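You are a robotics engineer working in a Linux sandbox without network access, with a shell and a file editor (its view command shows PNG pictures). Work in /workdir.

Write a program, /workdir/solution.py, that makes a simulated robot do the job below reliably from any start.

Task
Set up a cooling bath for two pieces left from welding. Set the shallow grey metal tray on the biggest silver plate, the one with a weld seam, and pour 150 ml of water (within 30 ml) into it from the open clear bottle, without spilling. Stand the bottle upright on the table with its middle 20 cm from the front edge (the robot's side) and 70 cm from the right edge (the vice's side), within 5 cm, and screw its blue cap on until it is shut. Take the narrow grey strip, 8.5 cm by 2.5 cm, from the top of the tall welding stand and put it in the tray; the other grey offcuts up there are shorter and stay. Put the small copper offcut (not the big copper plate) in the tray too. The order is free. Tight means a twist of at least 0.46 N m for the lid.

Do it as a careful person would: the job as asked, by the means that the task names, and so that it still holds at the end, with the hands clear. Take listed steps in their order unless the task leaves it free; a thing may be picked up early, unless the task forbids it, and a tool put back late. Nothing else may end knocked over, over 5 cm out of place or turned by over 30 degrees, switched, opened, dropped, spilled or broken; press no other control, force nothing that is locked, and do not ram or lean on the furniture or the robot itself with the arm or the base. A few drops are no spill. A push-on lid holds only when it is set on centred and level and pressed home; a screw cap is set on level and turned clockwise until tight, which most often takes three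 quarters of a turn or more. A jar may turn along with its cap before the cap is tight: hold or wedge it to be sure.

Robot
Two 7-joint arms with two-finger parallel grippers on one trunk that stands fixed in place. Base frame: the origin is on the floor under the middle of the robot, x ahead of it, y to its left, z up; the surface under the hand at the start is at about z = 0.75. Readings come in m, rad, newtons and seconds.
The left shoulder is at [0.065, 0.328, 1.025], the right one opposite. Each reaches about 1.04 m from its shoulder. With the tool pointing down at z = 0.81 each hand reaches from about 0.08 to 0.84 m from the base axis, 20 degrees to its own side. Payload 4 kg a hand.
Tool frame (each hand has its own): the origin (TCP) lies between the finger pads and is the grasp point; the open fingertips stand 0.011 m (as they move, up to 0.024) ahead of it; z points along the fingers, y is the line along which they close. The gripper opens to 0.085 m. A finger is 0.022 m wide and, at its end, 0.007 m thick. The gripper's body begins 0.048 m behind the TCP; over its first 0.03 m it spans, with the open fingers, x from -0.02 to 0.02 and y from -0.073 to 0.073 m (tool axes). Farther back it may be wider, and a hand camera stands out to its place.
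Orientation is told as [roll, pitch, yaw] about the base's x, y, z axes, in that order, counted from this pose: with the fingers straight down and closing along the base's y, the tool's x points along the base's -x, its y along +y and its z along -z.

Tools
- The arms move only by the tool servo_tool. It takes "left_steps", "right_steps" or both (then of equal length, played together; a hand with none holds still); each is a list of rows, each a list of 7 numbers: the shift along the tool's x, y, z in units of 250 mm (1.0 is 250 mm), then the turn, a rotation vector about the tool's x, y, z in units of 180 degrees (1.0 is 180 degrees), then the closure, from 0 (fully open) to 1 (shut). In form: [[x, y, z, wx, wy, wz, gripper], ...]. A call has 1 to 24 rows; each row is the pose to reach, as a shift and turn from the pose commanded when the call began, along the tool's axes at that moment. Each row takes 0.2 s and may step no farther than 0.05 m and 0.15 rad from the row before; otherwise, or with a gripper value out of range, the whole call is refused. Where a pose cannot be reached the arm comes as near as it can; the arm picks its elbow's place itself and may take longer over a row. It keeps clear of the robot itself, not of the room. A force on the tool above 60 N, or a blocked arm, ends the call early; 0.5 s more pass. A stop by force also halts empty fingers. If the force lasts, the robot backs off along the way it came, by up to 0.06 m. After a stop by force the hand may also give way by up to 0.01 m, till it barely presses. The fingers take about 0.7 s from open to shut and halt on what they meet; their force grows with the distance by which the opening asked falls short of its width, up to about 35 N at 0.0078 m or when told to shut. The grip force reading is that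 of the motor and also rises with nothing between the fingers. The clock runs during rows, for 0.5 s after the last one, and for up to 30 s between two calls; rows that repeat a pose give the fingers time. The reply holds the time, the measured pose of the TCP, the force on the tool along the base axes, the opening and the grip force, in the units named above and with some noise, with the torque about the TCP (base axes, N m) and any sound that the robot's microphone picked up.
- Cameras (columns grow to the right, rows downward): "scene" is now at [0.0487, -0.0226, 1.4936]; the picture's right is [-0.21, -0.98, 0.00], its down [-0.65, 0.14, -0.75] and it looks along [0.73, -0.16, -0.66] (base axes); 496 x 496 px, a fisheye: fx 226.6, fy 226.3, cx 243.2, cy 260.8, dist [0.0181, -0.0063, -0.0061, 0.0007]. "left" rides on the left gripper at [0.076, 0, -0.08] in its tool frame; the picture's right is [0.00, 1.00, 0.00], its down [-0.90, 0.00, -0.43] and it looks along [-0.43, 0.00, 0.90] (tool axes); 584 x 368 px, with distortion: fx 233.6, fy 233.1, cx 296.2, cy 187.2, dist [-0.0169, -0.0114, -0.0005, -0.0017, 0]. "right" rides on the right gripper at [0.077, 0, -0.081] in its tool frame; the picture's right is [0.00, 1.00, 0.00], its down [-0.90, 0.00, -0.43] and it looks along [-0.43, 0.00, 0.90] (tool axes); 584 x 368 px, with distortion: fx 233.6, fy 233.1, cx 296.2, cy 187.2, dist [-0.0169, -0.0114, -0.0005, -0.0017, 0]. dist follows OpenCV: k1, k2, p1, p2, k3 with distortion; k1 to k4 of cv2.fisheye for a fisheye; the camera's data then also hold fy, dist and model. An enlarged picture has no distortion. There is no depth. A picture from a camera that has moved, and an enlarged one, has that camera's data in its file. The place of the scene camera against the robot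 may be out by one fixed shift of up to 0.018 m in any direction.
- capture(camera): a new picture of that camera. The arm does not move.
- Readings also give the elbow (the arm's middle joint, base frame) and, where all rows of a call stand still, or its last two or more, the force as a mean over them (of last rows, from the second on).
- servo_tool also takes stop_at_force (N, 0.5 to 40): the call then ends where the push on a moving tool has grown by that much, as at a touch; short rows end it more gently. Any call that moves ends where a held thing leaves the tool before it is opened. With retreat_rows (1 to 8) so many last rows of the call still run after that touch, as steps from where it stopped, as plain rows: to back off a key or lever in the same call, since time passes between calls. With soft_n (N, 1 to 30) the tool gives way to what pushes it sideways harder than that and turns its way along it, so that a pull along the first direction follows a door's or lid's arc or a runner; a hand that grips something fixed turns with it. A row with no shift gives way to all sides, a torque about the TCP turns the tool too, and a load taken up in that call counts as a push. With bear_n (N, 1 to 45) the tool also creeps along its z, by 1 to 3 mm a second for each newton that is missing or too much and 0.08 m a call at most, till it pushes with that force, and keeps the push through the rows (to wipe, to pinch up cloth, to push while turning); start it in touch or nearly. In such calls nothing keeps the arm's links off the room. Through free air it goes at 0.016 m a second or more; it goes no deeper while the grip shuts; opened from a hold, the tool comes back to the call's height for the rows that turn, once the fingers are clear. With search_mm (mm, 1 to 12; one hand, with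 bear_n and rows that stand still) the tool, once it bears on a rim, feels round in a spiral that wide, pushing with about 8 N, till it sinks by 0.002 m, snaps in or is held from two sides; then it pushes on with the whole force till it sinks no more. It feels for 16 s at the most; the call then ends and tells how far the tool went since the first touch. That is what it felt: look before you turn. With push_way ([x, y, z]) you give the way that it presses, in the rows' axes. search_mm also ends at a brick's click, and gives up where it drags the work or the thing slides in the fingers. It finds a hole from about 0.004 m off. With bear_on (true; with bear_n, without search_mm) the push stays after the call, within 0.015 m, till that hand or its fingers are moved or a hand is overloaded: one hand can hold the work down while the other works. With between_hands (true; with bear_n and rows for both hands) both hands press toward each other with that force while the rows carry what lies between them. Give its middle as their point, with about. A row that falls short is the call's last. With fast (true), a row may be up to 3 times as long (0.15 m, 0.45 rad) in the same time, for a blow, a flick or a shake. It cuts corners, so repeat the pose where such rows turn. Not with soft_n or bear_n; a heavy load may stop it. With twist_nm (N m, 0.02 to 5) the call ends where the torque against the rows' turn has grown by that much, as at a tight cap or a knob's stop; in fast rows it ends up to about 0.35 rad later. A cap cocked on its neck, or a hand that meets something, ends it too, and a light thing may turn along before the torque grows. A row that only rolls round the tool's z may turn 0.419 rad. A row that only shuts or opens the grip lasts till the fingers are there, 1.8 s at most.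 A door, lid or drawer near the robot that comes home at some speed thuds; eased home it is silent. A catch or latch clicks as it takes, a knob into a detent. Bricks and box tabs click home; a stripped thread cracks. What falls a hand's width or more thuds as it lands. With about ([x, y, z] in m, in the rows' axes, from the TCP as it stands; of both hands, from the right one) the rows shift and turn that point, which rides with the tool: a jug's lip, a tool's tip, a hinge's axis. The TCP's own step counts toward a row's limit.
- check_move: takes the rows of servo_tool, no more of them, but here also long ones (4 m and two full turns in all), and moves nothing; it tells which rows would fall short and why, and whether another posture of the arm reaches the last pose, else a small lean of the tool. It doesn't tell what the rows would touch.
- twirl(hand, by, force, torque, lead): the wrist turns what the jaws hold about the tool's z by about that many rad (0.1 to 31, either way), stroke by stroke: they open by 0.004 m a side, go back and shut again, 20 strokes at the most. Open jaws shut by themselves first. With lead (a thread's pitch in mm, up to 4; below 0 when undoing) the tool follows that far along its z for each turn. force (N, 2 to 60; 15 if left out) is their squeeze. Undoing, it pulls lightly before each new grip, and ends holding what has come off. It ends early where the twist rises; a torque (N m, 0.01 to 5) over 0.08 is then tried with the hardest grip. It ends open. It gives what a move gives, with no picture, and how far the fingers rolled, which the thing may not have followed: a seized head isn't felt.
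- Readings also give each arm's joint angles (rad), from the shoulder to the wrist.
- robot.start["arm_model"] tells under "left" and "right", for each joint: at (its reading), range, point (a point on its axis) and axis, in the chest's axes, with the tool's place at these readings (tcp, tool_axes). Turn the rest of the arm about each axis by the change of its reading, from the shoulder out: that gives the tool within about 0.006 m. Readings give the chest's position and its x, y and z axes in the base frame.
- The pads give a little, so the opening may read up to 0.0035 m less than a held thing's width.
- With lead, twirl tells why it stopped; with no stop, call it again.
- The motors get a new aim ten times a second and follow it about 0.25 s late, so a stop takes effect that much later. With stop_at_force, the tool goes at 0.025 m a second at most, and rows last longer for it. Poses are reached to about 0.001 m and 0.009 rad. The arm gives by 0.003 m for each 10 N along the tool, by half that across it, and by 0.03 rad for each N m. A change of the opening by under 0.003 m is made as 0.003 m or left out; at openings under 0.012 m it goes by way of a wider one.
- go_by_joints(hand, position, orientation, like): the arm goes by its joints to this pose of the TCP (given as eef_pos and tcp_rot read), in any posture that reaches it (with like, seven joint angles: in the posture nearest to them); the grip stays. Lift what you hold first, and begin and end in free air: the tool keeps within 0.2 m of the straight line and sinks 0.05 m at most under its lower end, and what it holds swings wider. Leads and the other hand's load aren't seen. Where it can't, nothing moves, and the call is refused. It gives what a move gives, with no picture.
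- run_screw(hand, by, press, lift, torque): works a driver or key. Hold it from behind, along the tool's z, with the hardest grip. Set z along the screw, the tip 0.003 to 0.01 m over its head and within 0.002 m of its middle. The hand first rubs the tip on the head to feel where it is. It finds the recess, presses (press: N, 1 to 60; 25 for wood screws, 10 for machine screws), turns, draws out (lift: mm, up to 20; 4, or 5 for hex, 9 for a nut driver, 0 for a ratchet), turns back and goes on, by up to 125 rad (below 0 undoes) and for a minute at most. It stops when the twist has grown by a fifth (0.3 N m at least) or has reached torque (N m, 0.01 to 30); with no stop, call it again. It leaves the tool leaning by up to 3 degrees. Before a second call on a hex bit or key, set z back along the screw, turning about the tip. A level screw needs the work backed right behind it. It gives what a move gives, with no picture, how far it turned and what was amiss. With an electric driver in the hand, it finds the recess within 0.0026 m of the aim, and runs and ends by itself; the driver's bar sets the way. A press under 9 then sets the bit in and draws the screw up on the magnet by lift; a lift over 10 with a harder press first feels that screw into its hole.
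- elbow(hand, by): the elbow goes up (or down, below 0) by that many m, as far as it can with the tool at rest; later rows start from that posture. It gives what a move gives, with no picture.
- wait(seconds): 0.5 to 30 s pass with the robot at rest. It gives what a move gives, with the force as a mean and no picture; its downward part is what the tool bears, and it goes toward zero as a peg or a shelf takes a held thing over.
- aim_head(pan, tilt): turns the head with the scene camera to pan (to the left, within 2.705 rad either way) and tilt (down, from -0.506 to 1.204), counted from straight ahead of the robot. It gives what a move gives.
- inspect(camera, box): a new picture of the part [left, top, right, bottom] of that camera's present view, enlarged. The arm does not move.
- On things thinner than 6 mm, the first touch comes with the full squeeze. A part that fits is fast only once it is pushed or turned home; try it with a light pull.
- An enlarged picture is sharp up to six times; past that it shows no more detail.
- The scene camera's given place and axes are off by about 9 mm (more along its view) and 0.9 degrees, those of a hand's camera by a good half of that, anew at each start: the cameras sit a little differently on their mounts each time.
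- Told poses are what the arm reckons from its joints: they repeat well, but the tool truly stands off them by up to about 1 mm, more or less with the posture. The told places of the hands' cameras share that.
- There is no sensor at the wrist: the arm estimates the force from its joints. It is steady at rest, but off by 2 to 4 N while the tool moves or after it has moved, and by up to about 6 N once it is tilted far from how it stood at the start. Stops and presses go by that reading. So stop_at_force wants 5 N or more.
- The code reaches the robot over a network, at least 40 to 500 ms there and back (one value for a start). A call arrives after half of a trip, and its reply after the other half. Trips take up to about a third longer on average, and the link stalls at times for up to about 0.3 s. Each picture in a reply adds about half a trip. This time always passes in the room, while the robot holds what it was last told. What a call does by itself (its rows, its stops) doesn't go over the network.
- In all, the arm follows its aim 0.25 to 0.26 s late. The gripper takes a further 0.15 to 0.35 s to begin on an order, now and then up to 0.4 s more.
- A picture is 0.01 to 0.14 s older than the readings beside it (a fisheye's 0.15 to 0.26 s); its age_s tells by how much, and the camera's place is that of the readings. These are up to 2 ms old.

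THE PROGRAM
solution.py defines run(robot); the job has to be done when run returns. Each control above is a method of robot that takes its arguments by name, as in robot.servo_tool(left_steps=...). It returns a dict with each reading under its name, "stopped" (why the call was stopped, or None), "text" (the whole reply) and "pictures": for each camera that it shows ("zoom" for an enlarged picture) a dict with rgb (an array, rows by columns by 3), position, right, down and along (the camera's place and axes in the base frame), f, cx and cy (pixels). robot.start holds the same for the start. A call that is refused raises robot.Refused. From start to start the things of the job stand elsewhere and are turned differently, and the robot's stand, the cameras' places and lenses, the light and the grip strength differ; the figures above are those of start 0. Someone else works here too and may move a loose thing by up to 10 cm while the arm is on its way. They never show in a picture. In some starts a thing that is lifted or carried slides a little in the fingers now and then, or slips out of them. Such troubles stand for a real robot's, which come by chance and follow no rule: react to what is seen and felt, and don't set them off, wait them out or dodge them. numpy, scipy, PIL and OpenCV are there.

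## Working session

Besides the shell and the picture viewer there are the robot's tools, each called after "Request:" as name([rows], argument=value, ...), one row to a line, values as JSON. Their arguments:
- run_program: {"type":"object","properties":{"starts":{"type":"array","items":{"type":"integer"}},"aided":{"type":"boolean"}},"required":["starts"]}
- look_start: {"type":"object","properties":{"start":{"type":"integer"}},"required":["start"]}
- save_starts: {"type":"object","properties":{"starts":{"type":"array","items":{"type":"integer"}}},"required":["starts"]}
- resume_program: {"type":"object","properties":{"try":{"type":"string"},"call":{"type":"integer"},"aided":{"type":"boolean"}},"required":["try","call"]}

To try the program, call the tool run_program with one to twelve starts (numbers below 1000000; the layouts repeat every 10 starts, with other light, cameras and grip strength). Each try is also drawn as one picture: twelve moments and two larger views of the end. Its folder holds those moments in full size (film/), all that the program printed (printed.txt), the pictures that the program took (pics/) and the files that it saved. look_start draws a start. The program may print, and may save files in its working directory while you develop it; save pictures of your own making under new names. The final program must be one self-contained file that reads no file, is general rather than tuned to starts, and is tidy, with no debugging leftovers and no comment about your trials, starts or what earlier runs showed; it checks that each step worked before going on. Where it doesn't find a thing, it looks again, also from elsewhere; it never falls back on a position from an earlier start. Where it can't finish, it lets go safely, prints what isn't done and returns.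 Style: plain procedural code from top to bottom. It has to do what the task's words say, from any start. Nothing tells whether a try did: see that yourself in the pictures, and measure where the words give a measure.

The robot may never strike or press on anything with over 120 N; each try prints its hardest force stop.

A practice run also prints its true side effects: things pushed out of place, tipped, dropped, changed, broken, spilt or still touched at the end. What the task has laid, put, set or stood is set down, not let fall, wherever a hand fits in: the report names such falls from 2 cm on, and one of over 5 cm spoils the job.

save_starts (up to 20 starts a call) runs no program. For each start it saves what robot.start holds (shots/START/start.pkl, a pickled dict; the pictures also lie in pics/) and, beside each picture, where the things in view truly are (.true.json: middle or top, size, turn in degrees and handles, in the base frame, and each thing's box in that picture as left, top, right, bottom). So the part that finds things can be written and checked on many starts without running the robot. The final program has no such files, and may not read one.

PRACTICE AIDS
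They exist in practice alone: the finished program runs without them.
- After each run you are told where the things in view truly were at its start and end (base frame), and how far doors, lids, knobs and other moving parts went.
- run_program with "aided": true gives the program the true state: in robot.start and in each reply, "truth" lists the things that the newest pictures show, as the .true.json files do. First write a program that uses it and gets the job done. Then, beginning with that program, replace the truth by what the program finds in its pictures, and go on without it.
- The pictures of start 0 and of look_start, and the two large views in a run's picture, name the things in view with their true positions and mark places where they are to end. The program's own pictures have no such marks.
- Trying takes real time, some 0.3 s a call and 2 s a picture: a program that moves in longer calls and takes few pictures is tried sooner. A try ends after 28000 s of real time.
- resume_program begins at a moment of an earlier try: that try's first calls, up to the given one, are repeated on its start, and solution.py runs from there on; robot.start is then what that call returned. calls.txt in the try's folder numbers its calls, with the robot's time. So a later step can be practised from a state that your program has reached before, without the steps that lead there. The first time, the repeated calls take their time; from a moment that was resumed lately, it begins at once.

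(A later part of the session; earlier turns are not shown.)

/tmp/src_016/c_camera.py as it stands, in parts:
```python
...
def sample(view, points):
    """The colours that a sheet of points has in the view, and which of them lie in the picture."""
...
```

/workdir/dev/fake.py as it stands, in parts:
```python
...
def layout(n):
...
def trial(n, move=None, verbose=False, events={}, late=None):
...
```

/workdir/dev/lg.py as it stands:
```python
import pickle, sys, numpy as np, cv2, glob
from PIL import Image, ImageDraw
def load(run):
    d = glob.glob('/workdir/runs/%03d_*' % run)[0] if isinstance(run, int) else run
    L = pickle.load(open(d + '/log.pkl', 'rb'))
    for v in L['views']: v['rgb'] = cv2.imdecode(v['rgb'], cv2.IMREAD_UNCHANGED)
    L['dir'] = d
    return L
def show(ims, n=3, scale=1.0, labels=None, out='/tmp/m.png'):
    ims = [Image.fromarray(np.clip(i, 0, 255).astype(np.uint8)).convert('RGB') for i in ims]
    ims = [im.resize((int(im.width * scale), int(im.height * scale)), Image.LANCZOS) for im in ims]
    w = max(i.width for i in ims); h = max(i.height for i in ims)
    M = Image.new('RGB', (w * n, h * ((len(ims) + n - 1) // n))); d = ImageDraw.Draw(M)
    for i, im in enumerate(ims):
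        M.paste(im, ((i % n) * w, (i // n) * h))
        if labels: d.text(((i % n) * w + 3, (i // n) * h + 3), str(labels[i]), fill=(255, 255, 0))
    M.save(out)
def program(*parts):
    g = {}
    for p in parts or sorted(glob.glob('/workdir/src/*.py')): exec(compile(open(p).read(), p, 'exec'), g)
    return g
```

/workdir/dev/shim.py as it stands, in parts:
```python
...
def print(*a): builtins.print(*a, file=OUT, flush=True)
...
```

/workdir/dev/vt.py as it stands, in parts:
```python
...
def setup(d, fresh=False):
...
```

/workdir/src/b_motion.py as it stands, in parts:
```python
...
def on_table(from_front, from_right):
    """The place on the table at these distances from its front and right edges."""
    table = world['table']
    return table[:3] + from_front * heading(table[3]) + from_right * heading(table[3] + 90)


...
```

```bash
cd /workdir; sed -n 22,130p runs/026_start2112/calls.txt | awk '{printf "%s:%s:%s ", $1,$2,substr($4,1,3)}'; echo; python - <<'EOF'
import sys,glob; sys.path.insert(0,'/workdir/dev')
from lg import *
ps=sorted(glob.glob('/workdir/runs/026_start2112/pics/*.png'))
print([p.split('/')[-1][:-4] for p in ps[14:75]])
ps=ps[14:38]
show([cv2.resize(np.array(Image.open(p).convert('RGB')),(400,260)) for p in ps],4,1,[p.split('/')[-1] for p in ps])
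EOF
```

```text
22:50.7:ser 23:50.9:cap 24:55.5:ser 25:55.8:cap 26:59.8:ser 27:91.8:ser 28:92.1:ins 29:94.0:ser 30:94.3:ins 31:95.5:ins 32:95.9:ins 33:97.9:ser 34:99.5:ser 35:99.8:cap 36:100.1:ins 37:102.3:ser 38:104.5:ser 39:106.6:ser 40:107.6:ser 41:109.1:ser 42:111.4:ser 43:111.7:ins 44:115.6:ser 45:117.1:ser 46:119.3:ser 47:119.6:ins 48:119.9:ins 49:122.9:ser 50:123.1:cap 51:123.5:ins 52:128.3:ser 53:128.6:ins 54:129.0:ins 55:131.2:ser 56:137.8:ser 57:138.7:ser 58:139.0:cap 59:139.3:ins 60:141.7:ser 61:143.7:ser 62:145.9:ser 63:147.0:ser 64:148.3:ser 65:150.2:ser 66:150.5:ins 67:154.5:ser 68:155.9:ser 69:157.8:ser 70:164.4:ser 71:165.3:ser 72:165.5:ins 73:165.9:ins 74:168.1:ser 75:173.2:ser 76:173.4:cap 77:173.8:ins 78:176.2:ser 79:178.3:ser 80:180.4:ser 81:181.4:ser 82:183.1:ser 83:185.0:ser 84:185.3:ins 85:192.2:ser 86:195.9:ser 87:196.2:cap 88:196.5:ins 89:198.5:ser 90:201.2:ser 91:202.6:ser 92:205.1:ser 93:205.3:cap 94:205.7:ins 95:207.1:ins 96:207.5:ins 97:213.1:ser 98:214.6:ser 99:220.0:ser 100:220.3:cap 101:220.6:ins 102:222.5:ser 103:224.6:ser 104:226.1:ser 105:228.1:ser 106:228.3:ins 107:234.3:ser 108:237.8:ser 109:239.0:ser 110:241.6:ser 111:243.1:ser 112:244.5:ser 113:246.2:ser 114:246.5:cap 115:246.8:ins 116:250.9:ser 117:251.2:ins 118:253.6:ser 119:253.8:ins 120:255.8:ser 121:256.1:ins 122:259.5:ser 123:259.8:ins 124:261.2:ins 125:261.6:ins 126:264.8:ser 127:265.0:cap 128:267.6:ser 129:274.1:ins 130:274.5:ins 
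['035_zoom', '037_zoom', '038_zoom', '039_zoom', '043_left', '044_zoom', '053_zoom', '058_zoom', '059_zoom', '061_left', '062_zoom', '065_zoom', '066_zoom', '071_right', '072_zoom', '080_zoom', '088_zoom', '089_zoom', '093_left', '094_zoom', '102_zoom', '106_left', '107_zoom', '112_left', '113_zoom', '114_zoom', '116_zoom', '121_right', '122_zoom', '127_zoom', '136_right', '137_zoom', '140_zoom', '142_zoom', '144_zoom', '146_zoom', '147_zoom', '149_zoom', '151_right', '153_zoom', '154_zoom', '160_right', '161_zoom', '171_zoom', '172_zoom', '175_right', '176_zoom', '178_zoom', '179_zoom', '182_left', '183_zoom', '191_zoom', '198_zoom', '200_zoom', '202_zoom', '203_zoom', '204_zoom', '206_right', '208_zoom', '210_zoom', '215_left']
```

View /tmp/m.png

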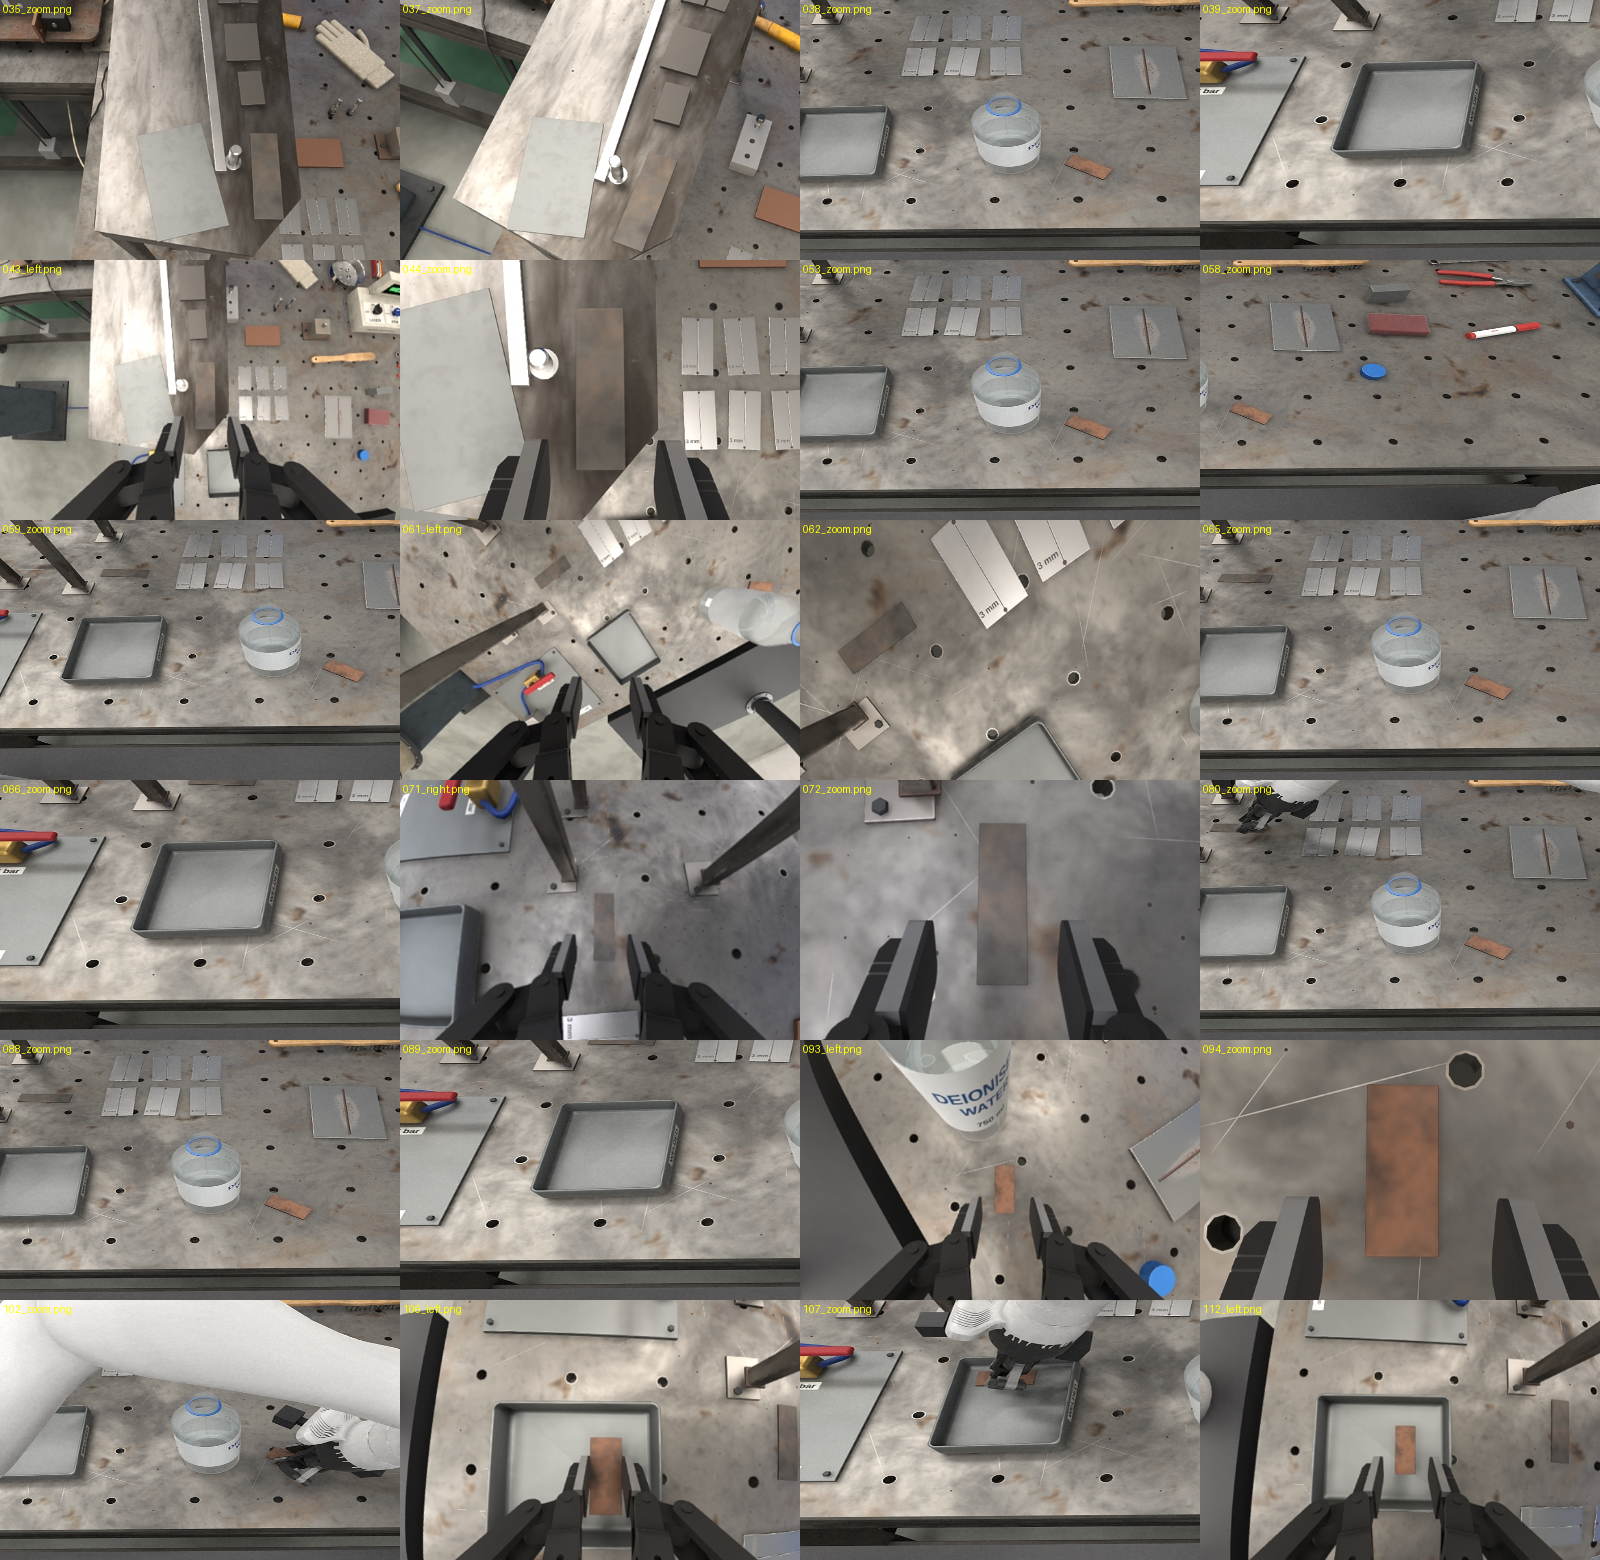

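```bash
cd /workdir; export OMP_NUM_THREADS=1; cat dev/vmap.py; sed -n 1,200p dev/fake.py | cut -c1-220
```

```text
import sys; sys.path.insert(0,'/workdir/dev')
from fake import *
def job(a):
    n,x=a
    g=program(); T=layout(n); W=g['world']; W.update({k:v.copy() for k,v in T.items()})
    out=[]
    for y in np.arange(.95,1.36,.04):
        ok=0
        for yaw in (0,30,60,90,120,150):
            W['strip']=np.r_[g['on_table'](x,y),yaw]
            ok+=bool(g['piece_grips']('strip',0))
        out.append('T' if g['lies_over'](W['strip'],'tray') else str(ok))
    return '%.2f '%x+' '.join(out)
if __name__=='__main__':
    from multiprocessing import Pool
    for n in map(int,sys.argv[1:]):
        T=layout(n); print(n,{k:np.round(v-T['table'],2)[[0,1,3]].tolist() for k,v in T.items() if k!='table'})
        with Pool(2) as p: print('\n'.join(p.map(job,[(n,x) for x in np.arange(.45,.02,-.04)])))
"""Kinematic stand-in for the robot: tests planning and control flow with true places."""
import sys, json, pickle, time, traceback, numpy as np
sys.path.insert(0, '/workdir/dev')
from scipy.spatial.transform import Rotation as Rot
from lg import program
NAMES = {'sample tray': 'tray', 'welded sample plate': 'plate', 'water bottle': 'bottle', 'run-off strip': 'strip', 'copper offcut': 'copper', 'lid': 'cap', 'welding table': 'table'}
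def layout(n):
    T = {}
    for c in ('scene', 'left', 'right'):
        for t in json.load(open('/workdir/shots/%d/pics/000_%s.true.json' % (n, c)))['things']:
            if t['name'] in NAMES:
                T[NAMES[t['name']]] = np.array([*t['centre'][:2], t['centre'][2] - t['size'][2] / 2, t['yaw'] + (90 if t['size'][1] > t['size'][0] else 0)], float)
    T['table'] = np.array([T['table'][0] - 1.493 / 2, T['table'][1] - 1.547 / 2, .75, 0])
    T.setdefault('cap', T['table'] + [.22, .58, 0, 0]); T.setdefault('strip', T['table'] + [.422, 1.197, .41, 0])
    return T
class Fake:
    class Refused(Exception): pass
    def __init__(s, g, n, T, verbose):
        s.g, s.T, s.v = g, T, verbose; s.start = pickle.load(open('/workdir/shots/%d/start.pkl' % n, 'rb')); s.t = 0; s.n = 0
        s.P = {h: np.array(s.start[h + '_eef_pos']) for h in g['HANDS']}
        s.R = {h: Rot.from_euler('xyz', s.start[h + '_tcp_rot']).as_matrix() @ g['FINGERS_DOWN'] for h in g['HANDS']}
        s.w = {h: .085 for h in g['HANDS']}; s.held = {h: None for h in g['HANDS']}; s.notes = []; s.level = s.full = .079 + .003 * n; s.events = {}; s.rows = {}
    def reply(s, stopped=None):
        r = {'stopped': stopped, 'text': '', 'clock': s.t, 'pictures': {}}; s.n += 1
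        for h in s.P:
            r[h + '_eef_pos'] = s.P[h].copy(); r[h + '_tcp_rot'] = Rot.from_matrix(s.R[h] @ s.g['FINGERS_DOWN']).as_euler('xyz'); r[h + '_grip_width'] = s.w[h]
            r[h + '_force'] = [0, 0, 0]; r[h + '_joint angles'] = [0] * 7
            a = s.R[h]; way = np.r_[s.P[h], np.degrees(np.arctan2(a[0, 1], -a[1, 1])), np.degrees(np.arctan2(a[2, 0], -a[2, 2]))]
            r[h + '_elbow'] = s.g['arm_joints'](h, way[None])[0][0]
        return r
    def floor(s, p, skip=()):
        z = 1.16 if p[2] > 1.15 and p[0] > s.T['table'][0] + .35 and 1.17 < p[1] - s.T['table'][1] < 1.345 else .75
        for n, top in (('plate', .006), ('tray', .003)):
            if n in skip: continue
            o = p[:3] - s.T[n][:3]; L, W, _ = s.g['SIZE'][n]
            if abs(o @ s.g['heading'](s.T[n][3])) < L / 2 and abs(o @ s.g['heading'](s.T[n][3] + 90)) < W / 2: z = max(z, s.T[n][2] + top)
        return z
    def yaw(s, h): return np.degrees(np.arctan2(s.R[h][0, 1], -s.R[h][1, 1]))
    def ride(s, h):
        for n, (o, y) in (s.held[h] or {}).items():
            s.T[n] = np.r_[s.P[h] + s.R[h] @ o, s.yaw(h) + y]
    def servo_tool(s, left_steps=None, right_steps=None, stop_at_force=None, **k):
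        for h, rows in (('left', left_steps), ('right', right_steps)):
            if rows is None: continue
            assert 1 <= len(rows) <= 24
            P0, R0 = s.P[h].copy(), s.R[h].copy(); s.t += .7
            for r in rows:
                P, R = P0 + R0 @ np.array(r[:3]) * .25, R0 @ Rot.from_rotvec(np.array(r[3:6]) * np.pi).as_matrix()
                assert np.linalg.norm(P - s.P[h]) <= .05 and Rot.from_matrix(R.T @ s.R[h]).magnitude() <= .15, 'row too long'
                s.P[h], s.R[h] = P, R; s.t += .2; s.ride(h); s.grip(h, .085 * (1 - r[6]))
                if s.held[h]:
                    n = next(iter(s.held[h])); s.rows[n] = s.rows.get(n, 0) + 1
                    if n == 'bottle':
                        tilt = np.degrees(np.arccos(np.clip((R @ s.axis)[2], -1, 1))); kept = .058 + (90 - tilt) * .0054
                        if kept < s.level:
                            s.level = kept; lip = s.T['bottle'][:3] + R @ s.axis * .218
                            if s.g['apart'](lip, s.T['tray']) > .045: s.notes.append('spill')
                    if s.events.get(n) == s.rows[n]:
                        if n == 'bottle':
                            turn = Rot.from_rotvec([0, .07, 0]).as_matrix(); o, y = s.held[h][n]; s.held[h][n] = (turn @ (o - .021 * s.axis), y); s.axis = turn @ s.axis; s.ride(h)
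                        else:
                            z = s.T[n][2]; fall = z - s.floor(s.T[n][:3] + [0, 0, .02], (n,))
                            if fall > .05 and n in ('strip', 'copper') and s.g['apart'](s.T[n], s.T['tray']) < .07: s.notes.append('high fall')
                            for m in s.held[h]: s.T[m][2] -= fall
                            s.held[h] = None; s.w[h] = 0; return s.reply('the held thing left the tool')
                tip = P + R[:, 2] * s.g['tip_reach'](s.w[h]) - .011 * abs(R[2, 0]) * np.array([0, 0, 1])
                sink = s.floor(tip + [0, 0, .02], ('tray',) if 'tray' in (s.held[h] or {}) else ()) - tip[2]
                if s.held[h]:
                    n = next(iter(s.held[h]))
                    if abs(R[2, 1]) < .1:
                        f = s.floor(s.T[n][:3] + [0, 0, .02], (n,))
                        if n == 'cap' and s.g['apart'](s.T['cap'], s.T['bottle']) < .01: f = .75 + .209
                        sink = max(sink, f - s.T[n][2])
                if sink > 1e-4:
                    s.P[h] = s.P[h] + [0, 0, sink]; s.ride(h)
                    if not stop_at_force and sink > .001 and 'bear_n' not in k: s.notes.append('crash %s' % np.round(P, 3))
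                    return s.reply('force')
        return s.reply()
    def grip(s, h, w):
        if s.held[h] and w > s.w[h] + .002:
            for n in s.held[h]:
                if n != 'cap' and abs(s.T[n][2] - s.floor(s.T[n][:3] + [0, 0, .01], (n, 'tray') if n in ('tray', 'bottle') else ())) > .008: s.notes.append('dropped ' + n)
            s.held[h] = None
        if s.held[h]: return
        if w < s.w[h]:
            for n, width, near, dz in (('strip', .026, .035, .02), ('copper', .026, .02, .02), ('cap', .0373, .01, .025), ('tray', .003, .085, .034), ('bottle', .078, .01, .095), ('bottle', .078, .01, .123)):
                if w < width <= s.w[h] and s.g['apart'](s.P[h], s.T[n]) < near + .012 * (n in ('strip', 'copper')) and abs(s.P[h][2] - s.T[n][2] - dz) < .012:
                    names = [n] + [m for m in ('strip', 'copper') if n == 'tray' and s.g['apart'](s.T[m], s.T['tray']) < .06] + ['cap'] * bool(n == 'bottle' and s.T['cap'][2] > .9)
                    s.held[h] = {m: (s.R[h].T @ (s.T[m][:3] - s.P[h]), s.T[m][3] - s.yaw(h)) for m in names}; w = width
                    if n == 'bottle': s.axis = s.R[h][2].copy()
                    break
        s.w[h] = w
    def go_by_joints(s, hand, position, orientation, like=None):
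        s.P[hand] = np.array(position); s.R[hand] = Rot.from_euler('xyz', orientation).as_matrix() @ s.g['FINGERS_DOWN']; s.t += 9; return s.reply()
    def capture(s, camera):
        return {'pictures': {camera: s.start['pictures'][camera]}}
    def inspect(s, camera, box):
        p = dict(s.start['pictures'][camera]); p.pop('dist'); return {'pictures': {'zoom': p}}
    def twirl(s, **k):
        s.held['left']['cap'] = (s.R['left'].T @ (s.T['cap'][:3] - s.P['left']), 0); s.held['right'] = None; s.w['right'] = .055; s.t += 30; r = s.reply('the twist at the wrist rose to the torque asked for'); r['fingers 
    def wait(s, seconds): s.t += seconds; return s.reply()
    def aim_head(s, **k): return s.reply()
    def elbow(s, **k): return s.reply()
def trial(n, move=None, verbose=False, events={}, late=None):
    g = program(); T = layout(n)
    if move and not late: move(T)
    robot = Fake(g, n, T, verbose); said = []; robot.events = events
    def find(name, views, near=None):
        if near is not None and (np.abs(T[name][:2] - near[:2]).max() > .125 or abs(T[name][2] - near[2]) > .1): return None
        if near is None and T[name][2] > .9: return None
        return T[name].copy()
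    g.update(calibrate=lambda v: (0, 0), table_corner=lambda *a: T['table'].copy(), find=find,
             fit_round=lambda n, v, near, *a: (T['bottle'][:3] + (robot.R['left'] @ robot.axis if a else g['UP']) * .2012, .6),
             water_line=lambda v, f, a, levels: .2 + .5 * np.exp(-((levels - robot.level) / .001) ** 2), print=lambda *a: said.append(' '.join(map(str, a))))
    steps = []
    for name in ('make_room', 'set_tray_down', 'lay_in_tray', 'search', 'stand_bottle', 'let_go_safely', 'look_closely'):
        def wrapper(*a, f=g[name], name=name, **k):
            if name == 'look_closely':
                if late and a[1] == late and not said.count(''): said.append(''); move(T)
                return f(*a, **k)
            steps.append(name[:8] + ''.join(' ' + x[0] for x in a if isinstance(x, str)))
            if name == 'let_go_safely':
                tb = traceback.extract_tb(sys.exc_info()[2]); steps.append(repr(sys.exc_info()[1]) + ' ' + '>'.join('%s:%d' % (f.name, f.lineno) for f in tb[1:] if f.name != 'wrapper'))
            return f(*a, **k)
        g[name] = wrapper
    t = time.time(); g['run'](robot)
    ap = g['apart']; goal = T['table'] + [.2, .7, 0, 0]; ml = (robot.full - robot.level) * 4657
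    ok = ap(T['tray'], T['plate']) < .02 and ap(T['strip'], T['tray']) < .06 and ap(T['copper'], T['tray']) < .06 and ap(T['bottle'], goal) < .04 and ap(T['cap'], T['bottle']) < .005 and abs(ml - 150) < 20
    return ok and not robot.notes and not any(said), '%d calls %d s cpu %.0f ml %.0f off %.3f %s %s %s' % (robot.n, robot.t, time.time() - t, ml, ap(T['bottle'], goal), ','.join(steps)[:900], robot.notes[:3], [x for x in
def shifter(seed):
    def move(T):
        r = np.random.default_rng(seed); g = program('/workdir/src/a_head.py', '/workdir/src/b_motion.py')
        name = ['tray', 'bottle', 'copper', 'cap', 'plate'][seed % 5]; rad = dict(tray=.1, bottle=.04, copper=.033, cap=.02, plate=.095)
        for _ in range(200):
            a = r.uniform(0, 360); p = T[name] + np.r_[g['heading'](a) * r.uniform(.05, .1), r.uniform(-20, 20)]; c = p - T['table']
            if all(g['apart'](p, T[m]) > rad[m] + rad[name] for m in rad if m != name) and c[0] > rad[name] and not (c[0] > .32 - rad[name] and c[1] < .545 + rad[name]) and c[0] < .57 - rad[name] and not (c[0] > .345 - r
                T[name] = p; break
    return move
KINDS = ['tray', 'bottle', 'copper', 'cap', 'plate']
def job(a):
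    mode, n, seed = a
    if mode == 'plain': ok, text = trial(n)
    elif mode == 'shift': ok, text = trial(n, shifter(seed), late='cap' if seed % 5 == 3 else None); text = KINDS[seed % 5] + ' ' + text
    else:
        name = ['tray', 'bottle', 'copper', 'cap', 'strip'][seed % 5]; row = int(np.random.default_rng(seed).integers(4, dict(bottle=250, strip=70).get(name, 35)))
        ok, text = trial(n, events={name: row}); text = '%s@%d %s' % (name, row, text)
    return a, ok, text
if __name__ == '__main__':
    from multiprocessing import Pool
    jobs = [('plain', n, None) for n in range(10)] if len(sys.argv) < 2 else [(sys.argv[1], s // 5 % 10, s) for s in (range(int(sys.argv[2]), int(sys.argv[3])) if len(sys.argv) == 4 else eval(sys.argv[2]))]
    bad = 0
    with Pool(2) as p:
        for a, ok, text in p.imap(job, jobs):
            bad += not ok
            if not ok or len(jobs) <= 10 or 'let_go' in text: print(a, ok, text, flush=True)
    print('bad', bad, 'of', len(jobs))
```

```bash
cd /workdir; export OMP_NUM_THREADS=1; cat > dev/fallen.py <<'EOF'
"""The strip lies somewhere on the table: python dev/fallen.py first last"""
import sys; sys.path.insert(0,'/workdir/dev')
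from fake import *
def job(seed):
    n=seed%10; r=np.random.default_rng(seed); g=program(); T0=layout(n); g['world'].update(T0)
    while True:
        x,y=r.normal([.32,1.11],[.085,.085]); p=np.r_[T0['table'][:3]+[x,y,0],r.uniform(0,180)]
        if x>.04 and not (x<.34 and y>1.25) and not g['lies_over'](p,'tray',-.03) and g['apart'](p,T0['bottle'])>.075 and g['apart'](p,T0['copper'])>.06: break
    def move(T): T['strip']=p
    ok,text=trial(n,move)
    return ok,'%d x%.2f y%.2f yaw%d %s'%(seed,x,y,p[3],text[text.rfind(' ['):][:110]+str(text.count('let_go')))
if __name__=='__main__':
    from multiprocessing import Pool
    seeds=range(int(sys.argv[1]),int(sys.argv[2])) if len(sys.argv)>2 else eval(sys.argv[1]); bad=0
    with Pool(2) as p:
        for ok,text in p.imap(job,seeds):
            bad+=not ok
            if not ok: print(text,flush=True)
    print('bad',bad,'of',len(seeds))
EOF
time python dev/fallen.py 0 100
```

```text
1 x0.35 y1.18 yaw25  ['Not done: putting the strip in the tray (there is no room for the hand).']3
6 x0.41 y1.26 yaw66  ['Not done: putting the strip in the tray (there is no room for the hand).']3
11 x0.32 y1.23 yaw108  ['Not done: putting the strip in the tray (there is no room for the hand).']3
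16 x0.41 y1.26 yaw3  ['Not done: putting the strip in the tray (there is no room for the hand).']3
17 x0.41 y1.14 yaw100  ['Not done: putting the strip in the tray (there is no room for the hand).']3
21 x0.35 y1.24 yaw127  ['Not done: putting the strip in the tray (there is no room for the hand).']3
24 x0.43 y1.14 yaw103  ['Not done: putting the strip in the tray (there is no room for the hand).']3
27 x0.43 y1.18 yaw21  ['Not done: putting the strip in the tray (there is no room for the hand).']3
30 x0.45 y1.17 yaw16  ['Not done: putting the strip in the tray (there is no room for the hand).']3
32 x0.40 y1.17 yaw67  ['Not done: putting the strip in the tray (there is no room for the hand).']3
38 x0.44 y1.12 yaw167  ['Not done: putting the strip in the tray (there is no room for the hand).']3
43 x0.34 y1.17 yaw3  ['Not done: putting the strip in the tray (the right hand has no free way with the strip).']3
48 x0.29 y1.22 yaw92  ['Not done: putting the strip in the tray (there is no room for the hand).']3
49 x0.37 y1.23 yaw70  ['Not done: putting the strip in the tray (there is no room for the hand).']3
57 x0.35 y1.15 yaw151  ['Not done: putting the strip in the tray (there is no room for the hand).']3
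59 x0.23 y1.25 yaw21  ['Not done: putting the strip in the tray (there is no room for the hand).']3
63 x0.38 y1.31 yaw35  ['Not done: putting the strip in the tray (there is no room for the hand).']3
68 x0.48 y1.18 yaw121  ['Not done: putting the strip in the tray (there is no room for the hand).']3
69 x0.38 y1.14 yaw155  ['Not done: putting the strip in the tray (there is no room for the hand).']3
74 x0.34 y1.13 yaw121  ['Not done: putting the strip in the tray (there is no room for the hand).']3
76 x0.36 y1.20 yaw55  ['Not done: putting the strip in the tray (there is no room for the hand).']3
81 x0.37 y1.18 yaw164  ['Not done: putting the strip in the tray (there is no room for the hand).']3
82 x0.47 y1.20 yaw39  ['Not done: putting the strip in the tray (there is no room for the hand).']3
90 x0.47 y1.07 yaw93  ['Not done: putting the strip in the tray (there is no room for the hand).']3
94 x0.41 y1.15 yaw129  ['Not done: putting the strip in the tray (there is no room for the hand).']3
96 x0.42 y1.16 yaw28  ['Not done: putting the strip in the tray (there is no room for the hand).']3
97 x0.30 y1.21 yaw93  ['Not done: putting the strip in the tray (there is no room for the hand).']3
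98 x0.38 y1.15 yaw62  ['Not done: putting the strip in the tray (the right hand has no free way with the strip).']3
bad 28 of 100
real	2m27.545s
user	4m47.421s
sys	0m0.832s
```

```bash
cd /workdir; export OMP_NUM_THREADS=1; python - <<'EOF'
import sys; sys.path.insert(0,'/workdir/dev')
from vt import *
L=setup('/workdir/runs/019_start42'); V=L['views']
print([(v['id'],v['camera'][0],np.round(v['position']-on_table(0,0),2).tolist()) for v in V[:16]])
ims=[cv2.resize(V[i]['rgb'],None,fx=k,fy=k,interpolation=cv2.INTER_CUBIC) for i,k in ((3,1.35),(7,1.35),(9,1.35),(12,1.35))]
show(ims,2,1,[3,7,9,12])
EOF
```

```text
[(0, 'l', [0.1, 1.18, 0.46]), (1, 'r', [0.1, 0.51, 0.46]), (2, 's', [-0.17, 0.85, 0.72]), (3, 'l', [0.24, 1.25, 0.47]), (4, 'r', [0.26, 0.35, 0.43]), (5, 's', [-0.17, 0.85, 0.72]), (6, 's', [-0.17, 0.85, 0.72]), (7, 'l', [0.2, 1.01, 0.43]), (8, 'l', [0.2, 0.88, 0.4]), (9, 'l', [0.18, 1.05, 0.39]), (10, 'r', [0.24, 0.27, 0.42]), (11, 'r', [0.35, 0.66, 0.4]), (12, 'r', [0.16, 0.78, 0.4]), (13, 'l', [0.31, 1.26, 0.65]), (14, 'l', [0.33, 1.15, 0.65]), (15, 's', [-0.17, 0.85, 0.72])]
```

View /tmp/m.png

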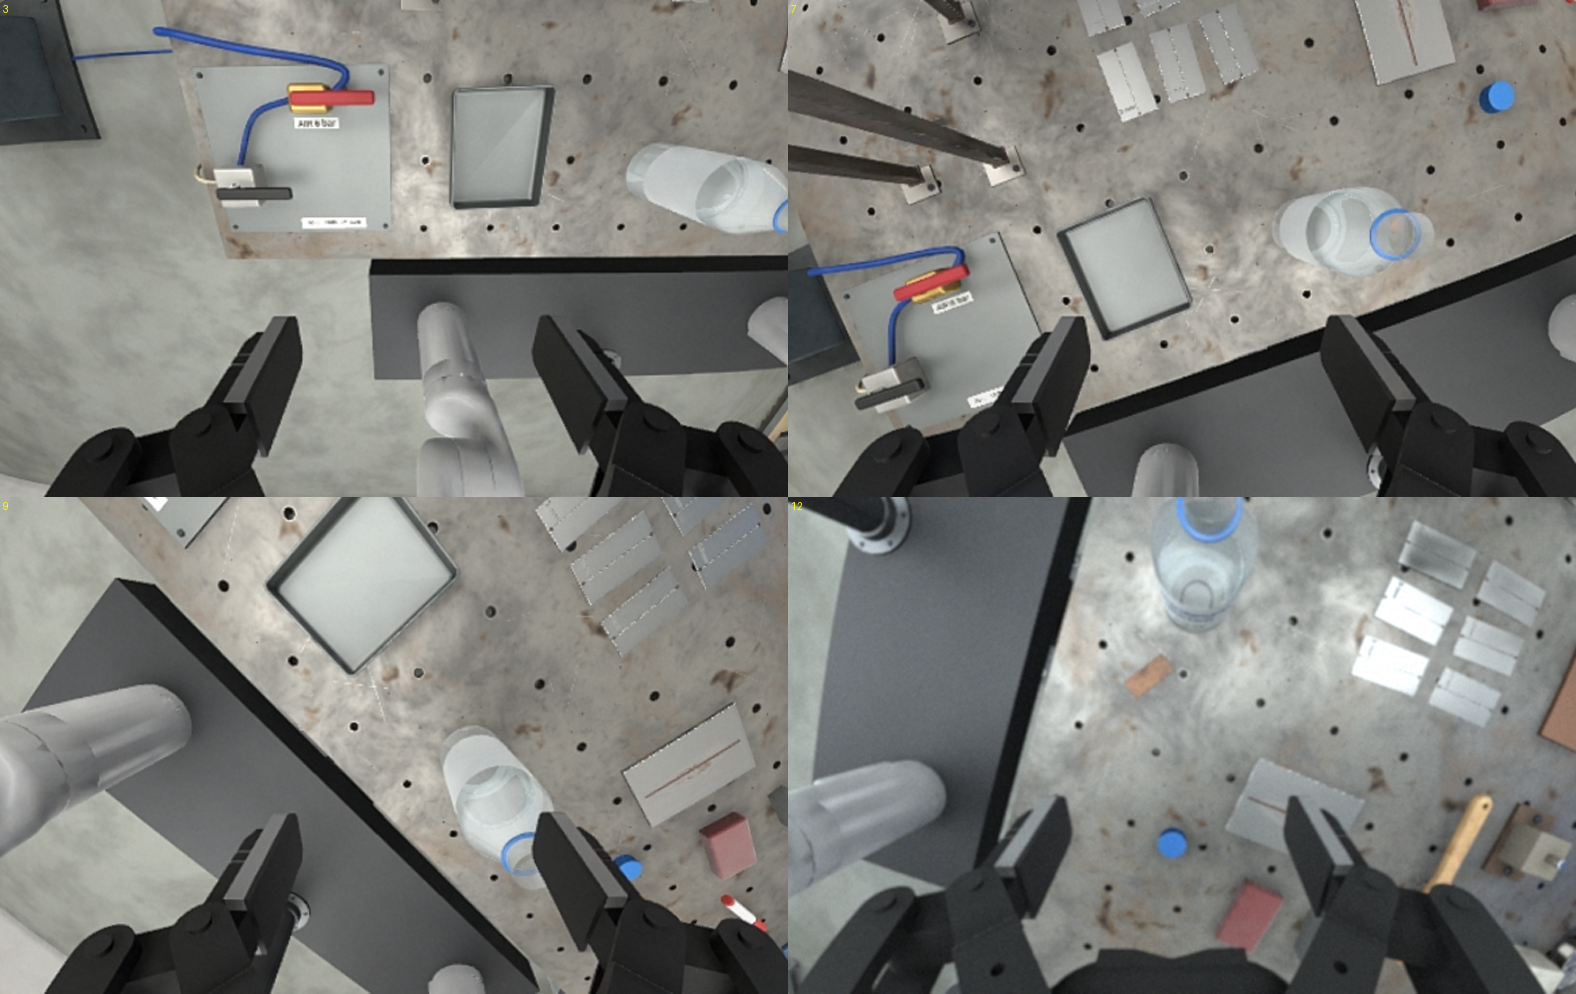

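```bash
cd /workdir; export OMP_NUM_THREADS=1; python - <<'EOF'
import sys; sys.path.insert(0,'/workdir/dev')
from vt import *
L=setup('/workdir/runs/019_start42'); V=L['views']
ims=[]
def rect(v,z):
    xs=np.arange(.80,.2,-.001); ys=np.arange(1.45,1.0,-.001)
    P=on_table(0,0)+np.stack([*np.meshgrid(xs,ys,indexing='ij'),np.full((len(xs),len(ys)),z)],-1)
    im,ins=sample(v,P); im=np.clip(im*ins[...,None]*1.2,0,255).astype(np.uint8).copy()
    for x in np.arange(.25,.8,.05):
        r=int(round((.8-x)*1000)); im[r,::4]=(255,255,0); cv2.putText(im,'%.2f'%x,(0,r-2),0,.35,(255,0,0))
    for y in np.arange(1.05,1.45,.05):
        c=int(round((1.45-y)*1000)); im[::4,c]=(255,255,0); cv2.putText(im,'%.2f'%y,(c+1,595),0,.35,(255,0,0))
    return im
show([rect(V[7],0.003),rect(V[13],.41),np.clip(cv2.resize(V[2]['rgb'][60:290,30:203],(450,600),interpolation=cv2.INTER_CUBIC)*1.2,0,255)],3,1.1)
EOF
```

```text
(no output)
```

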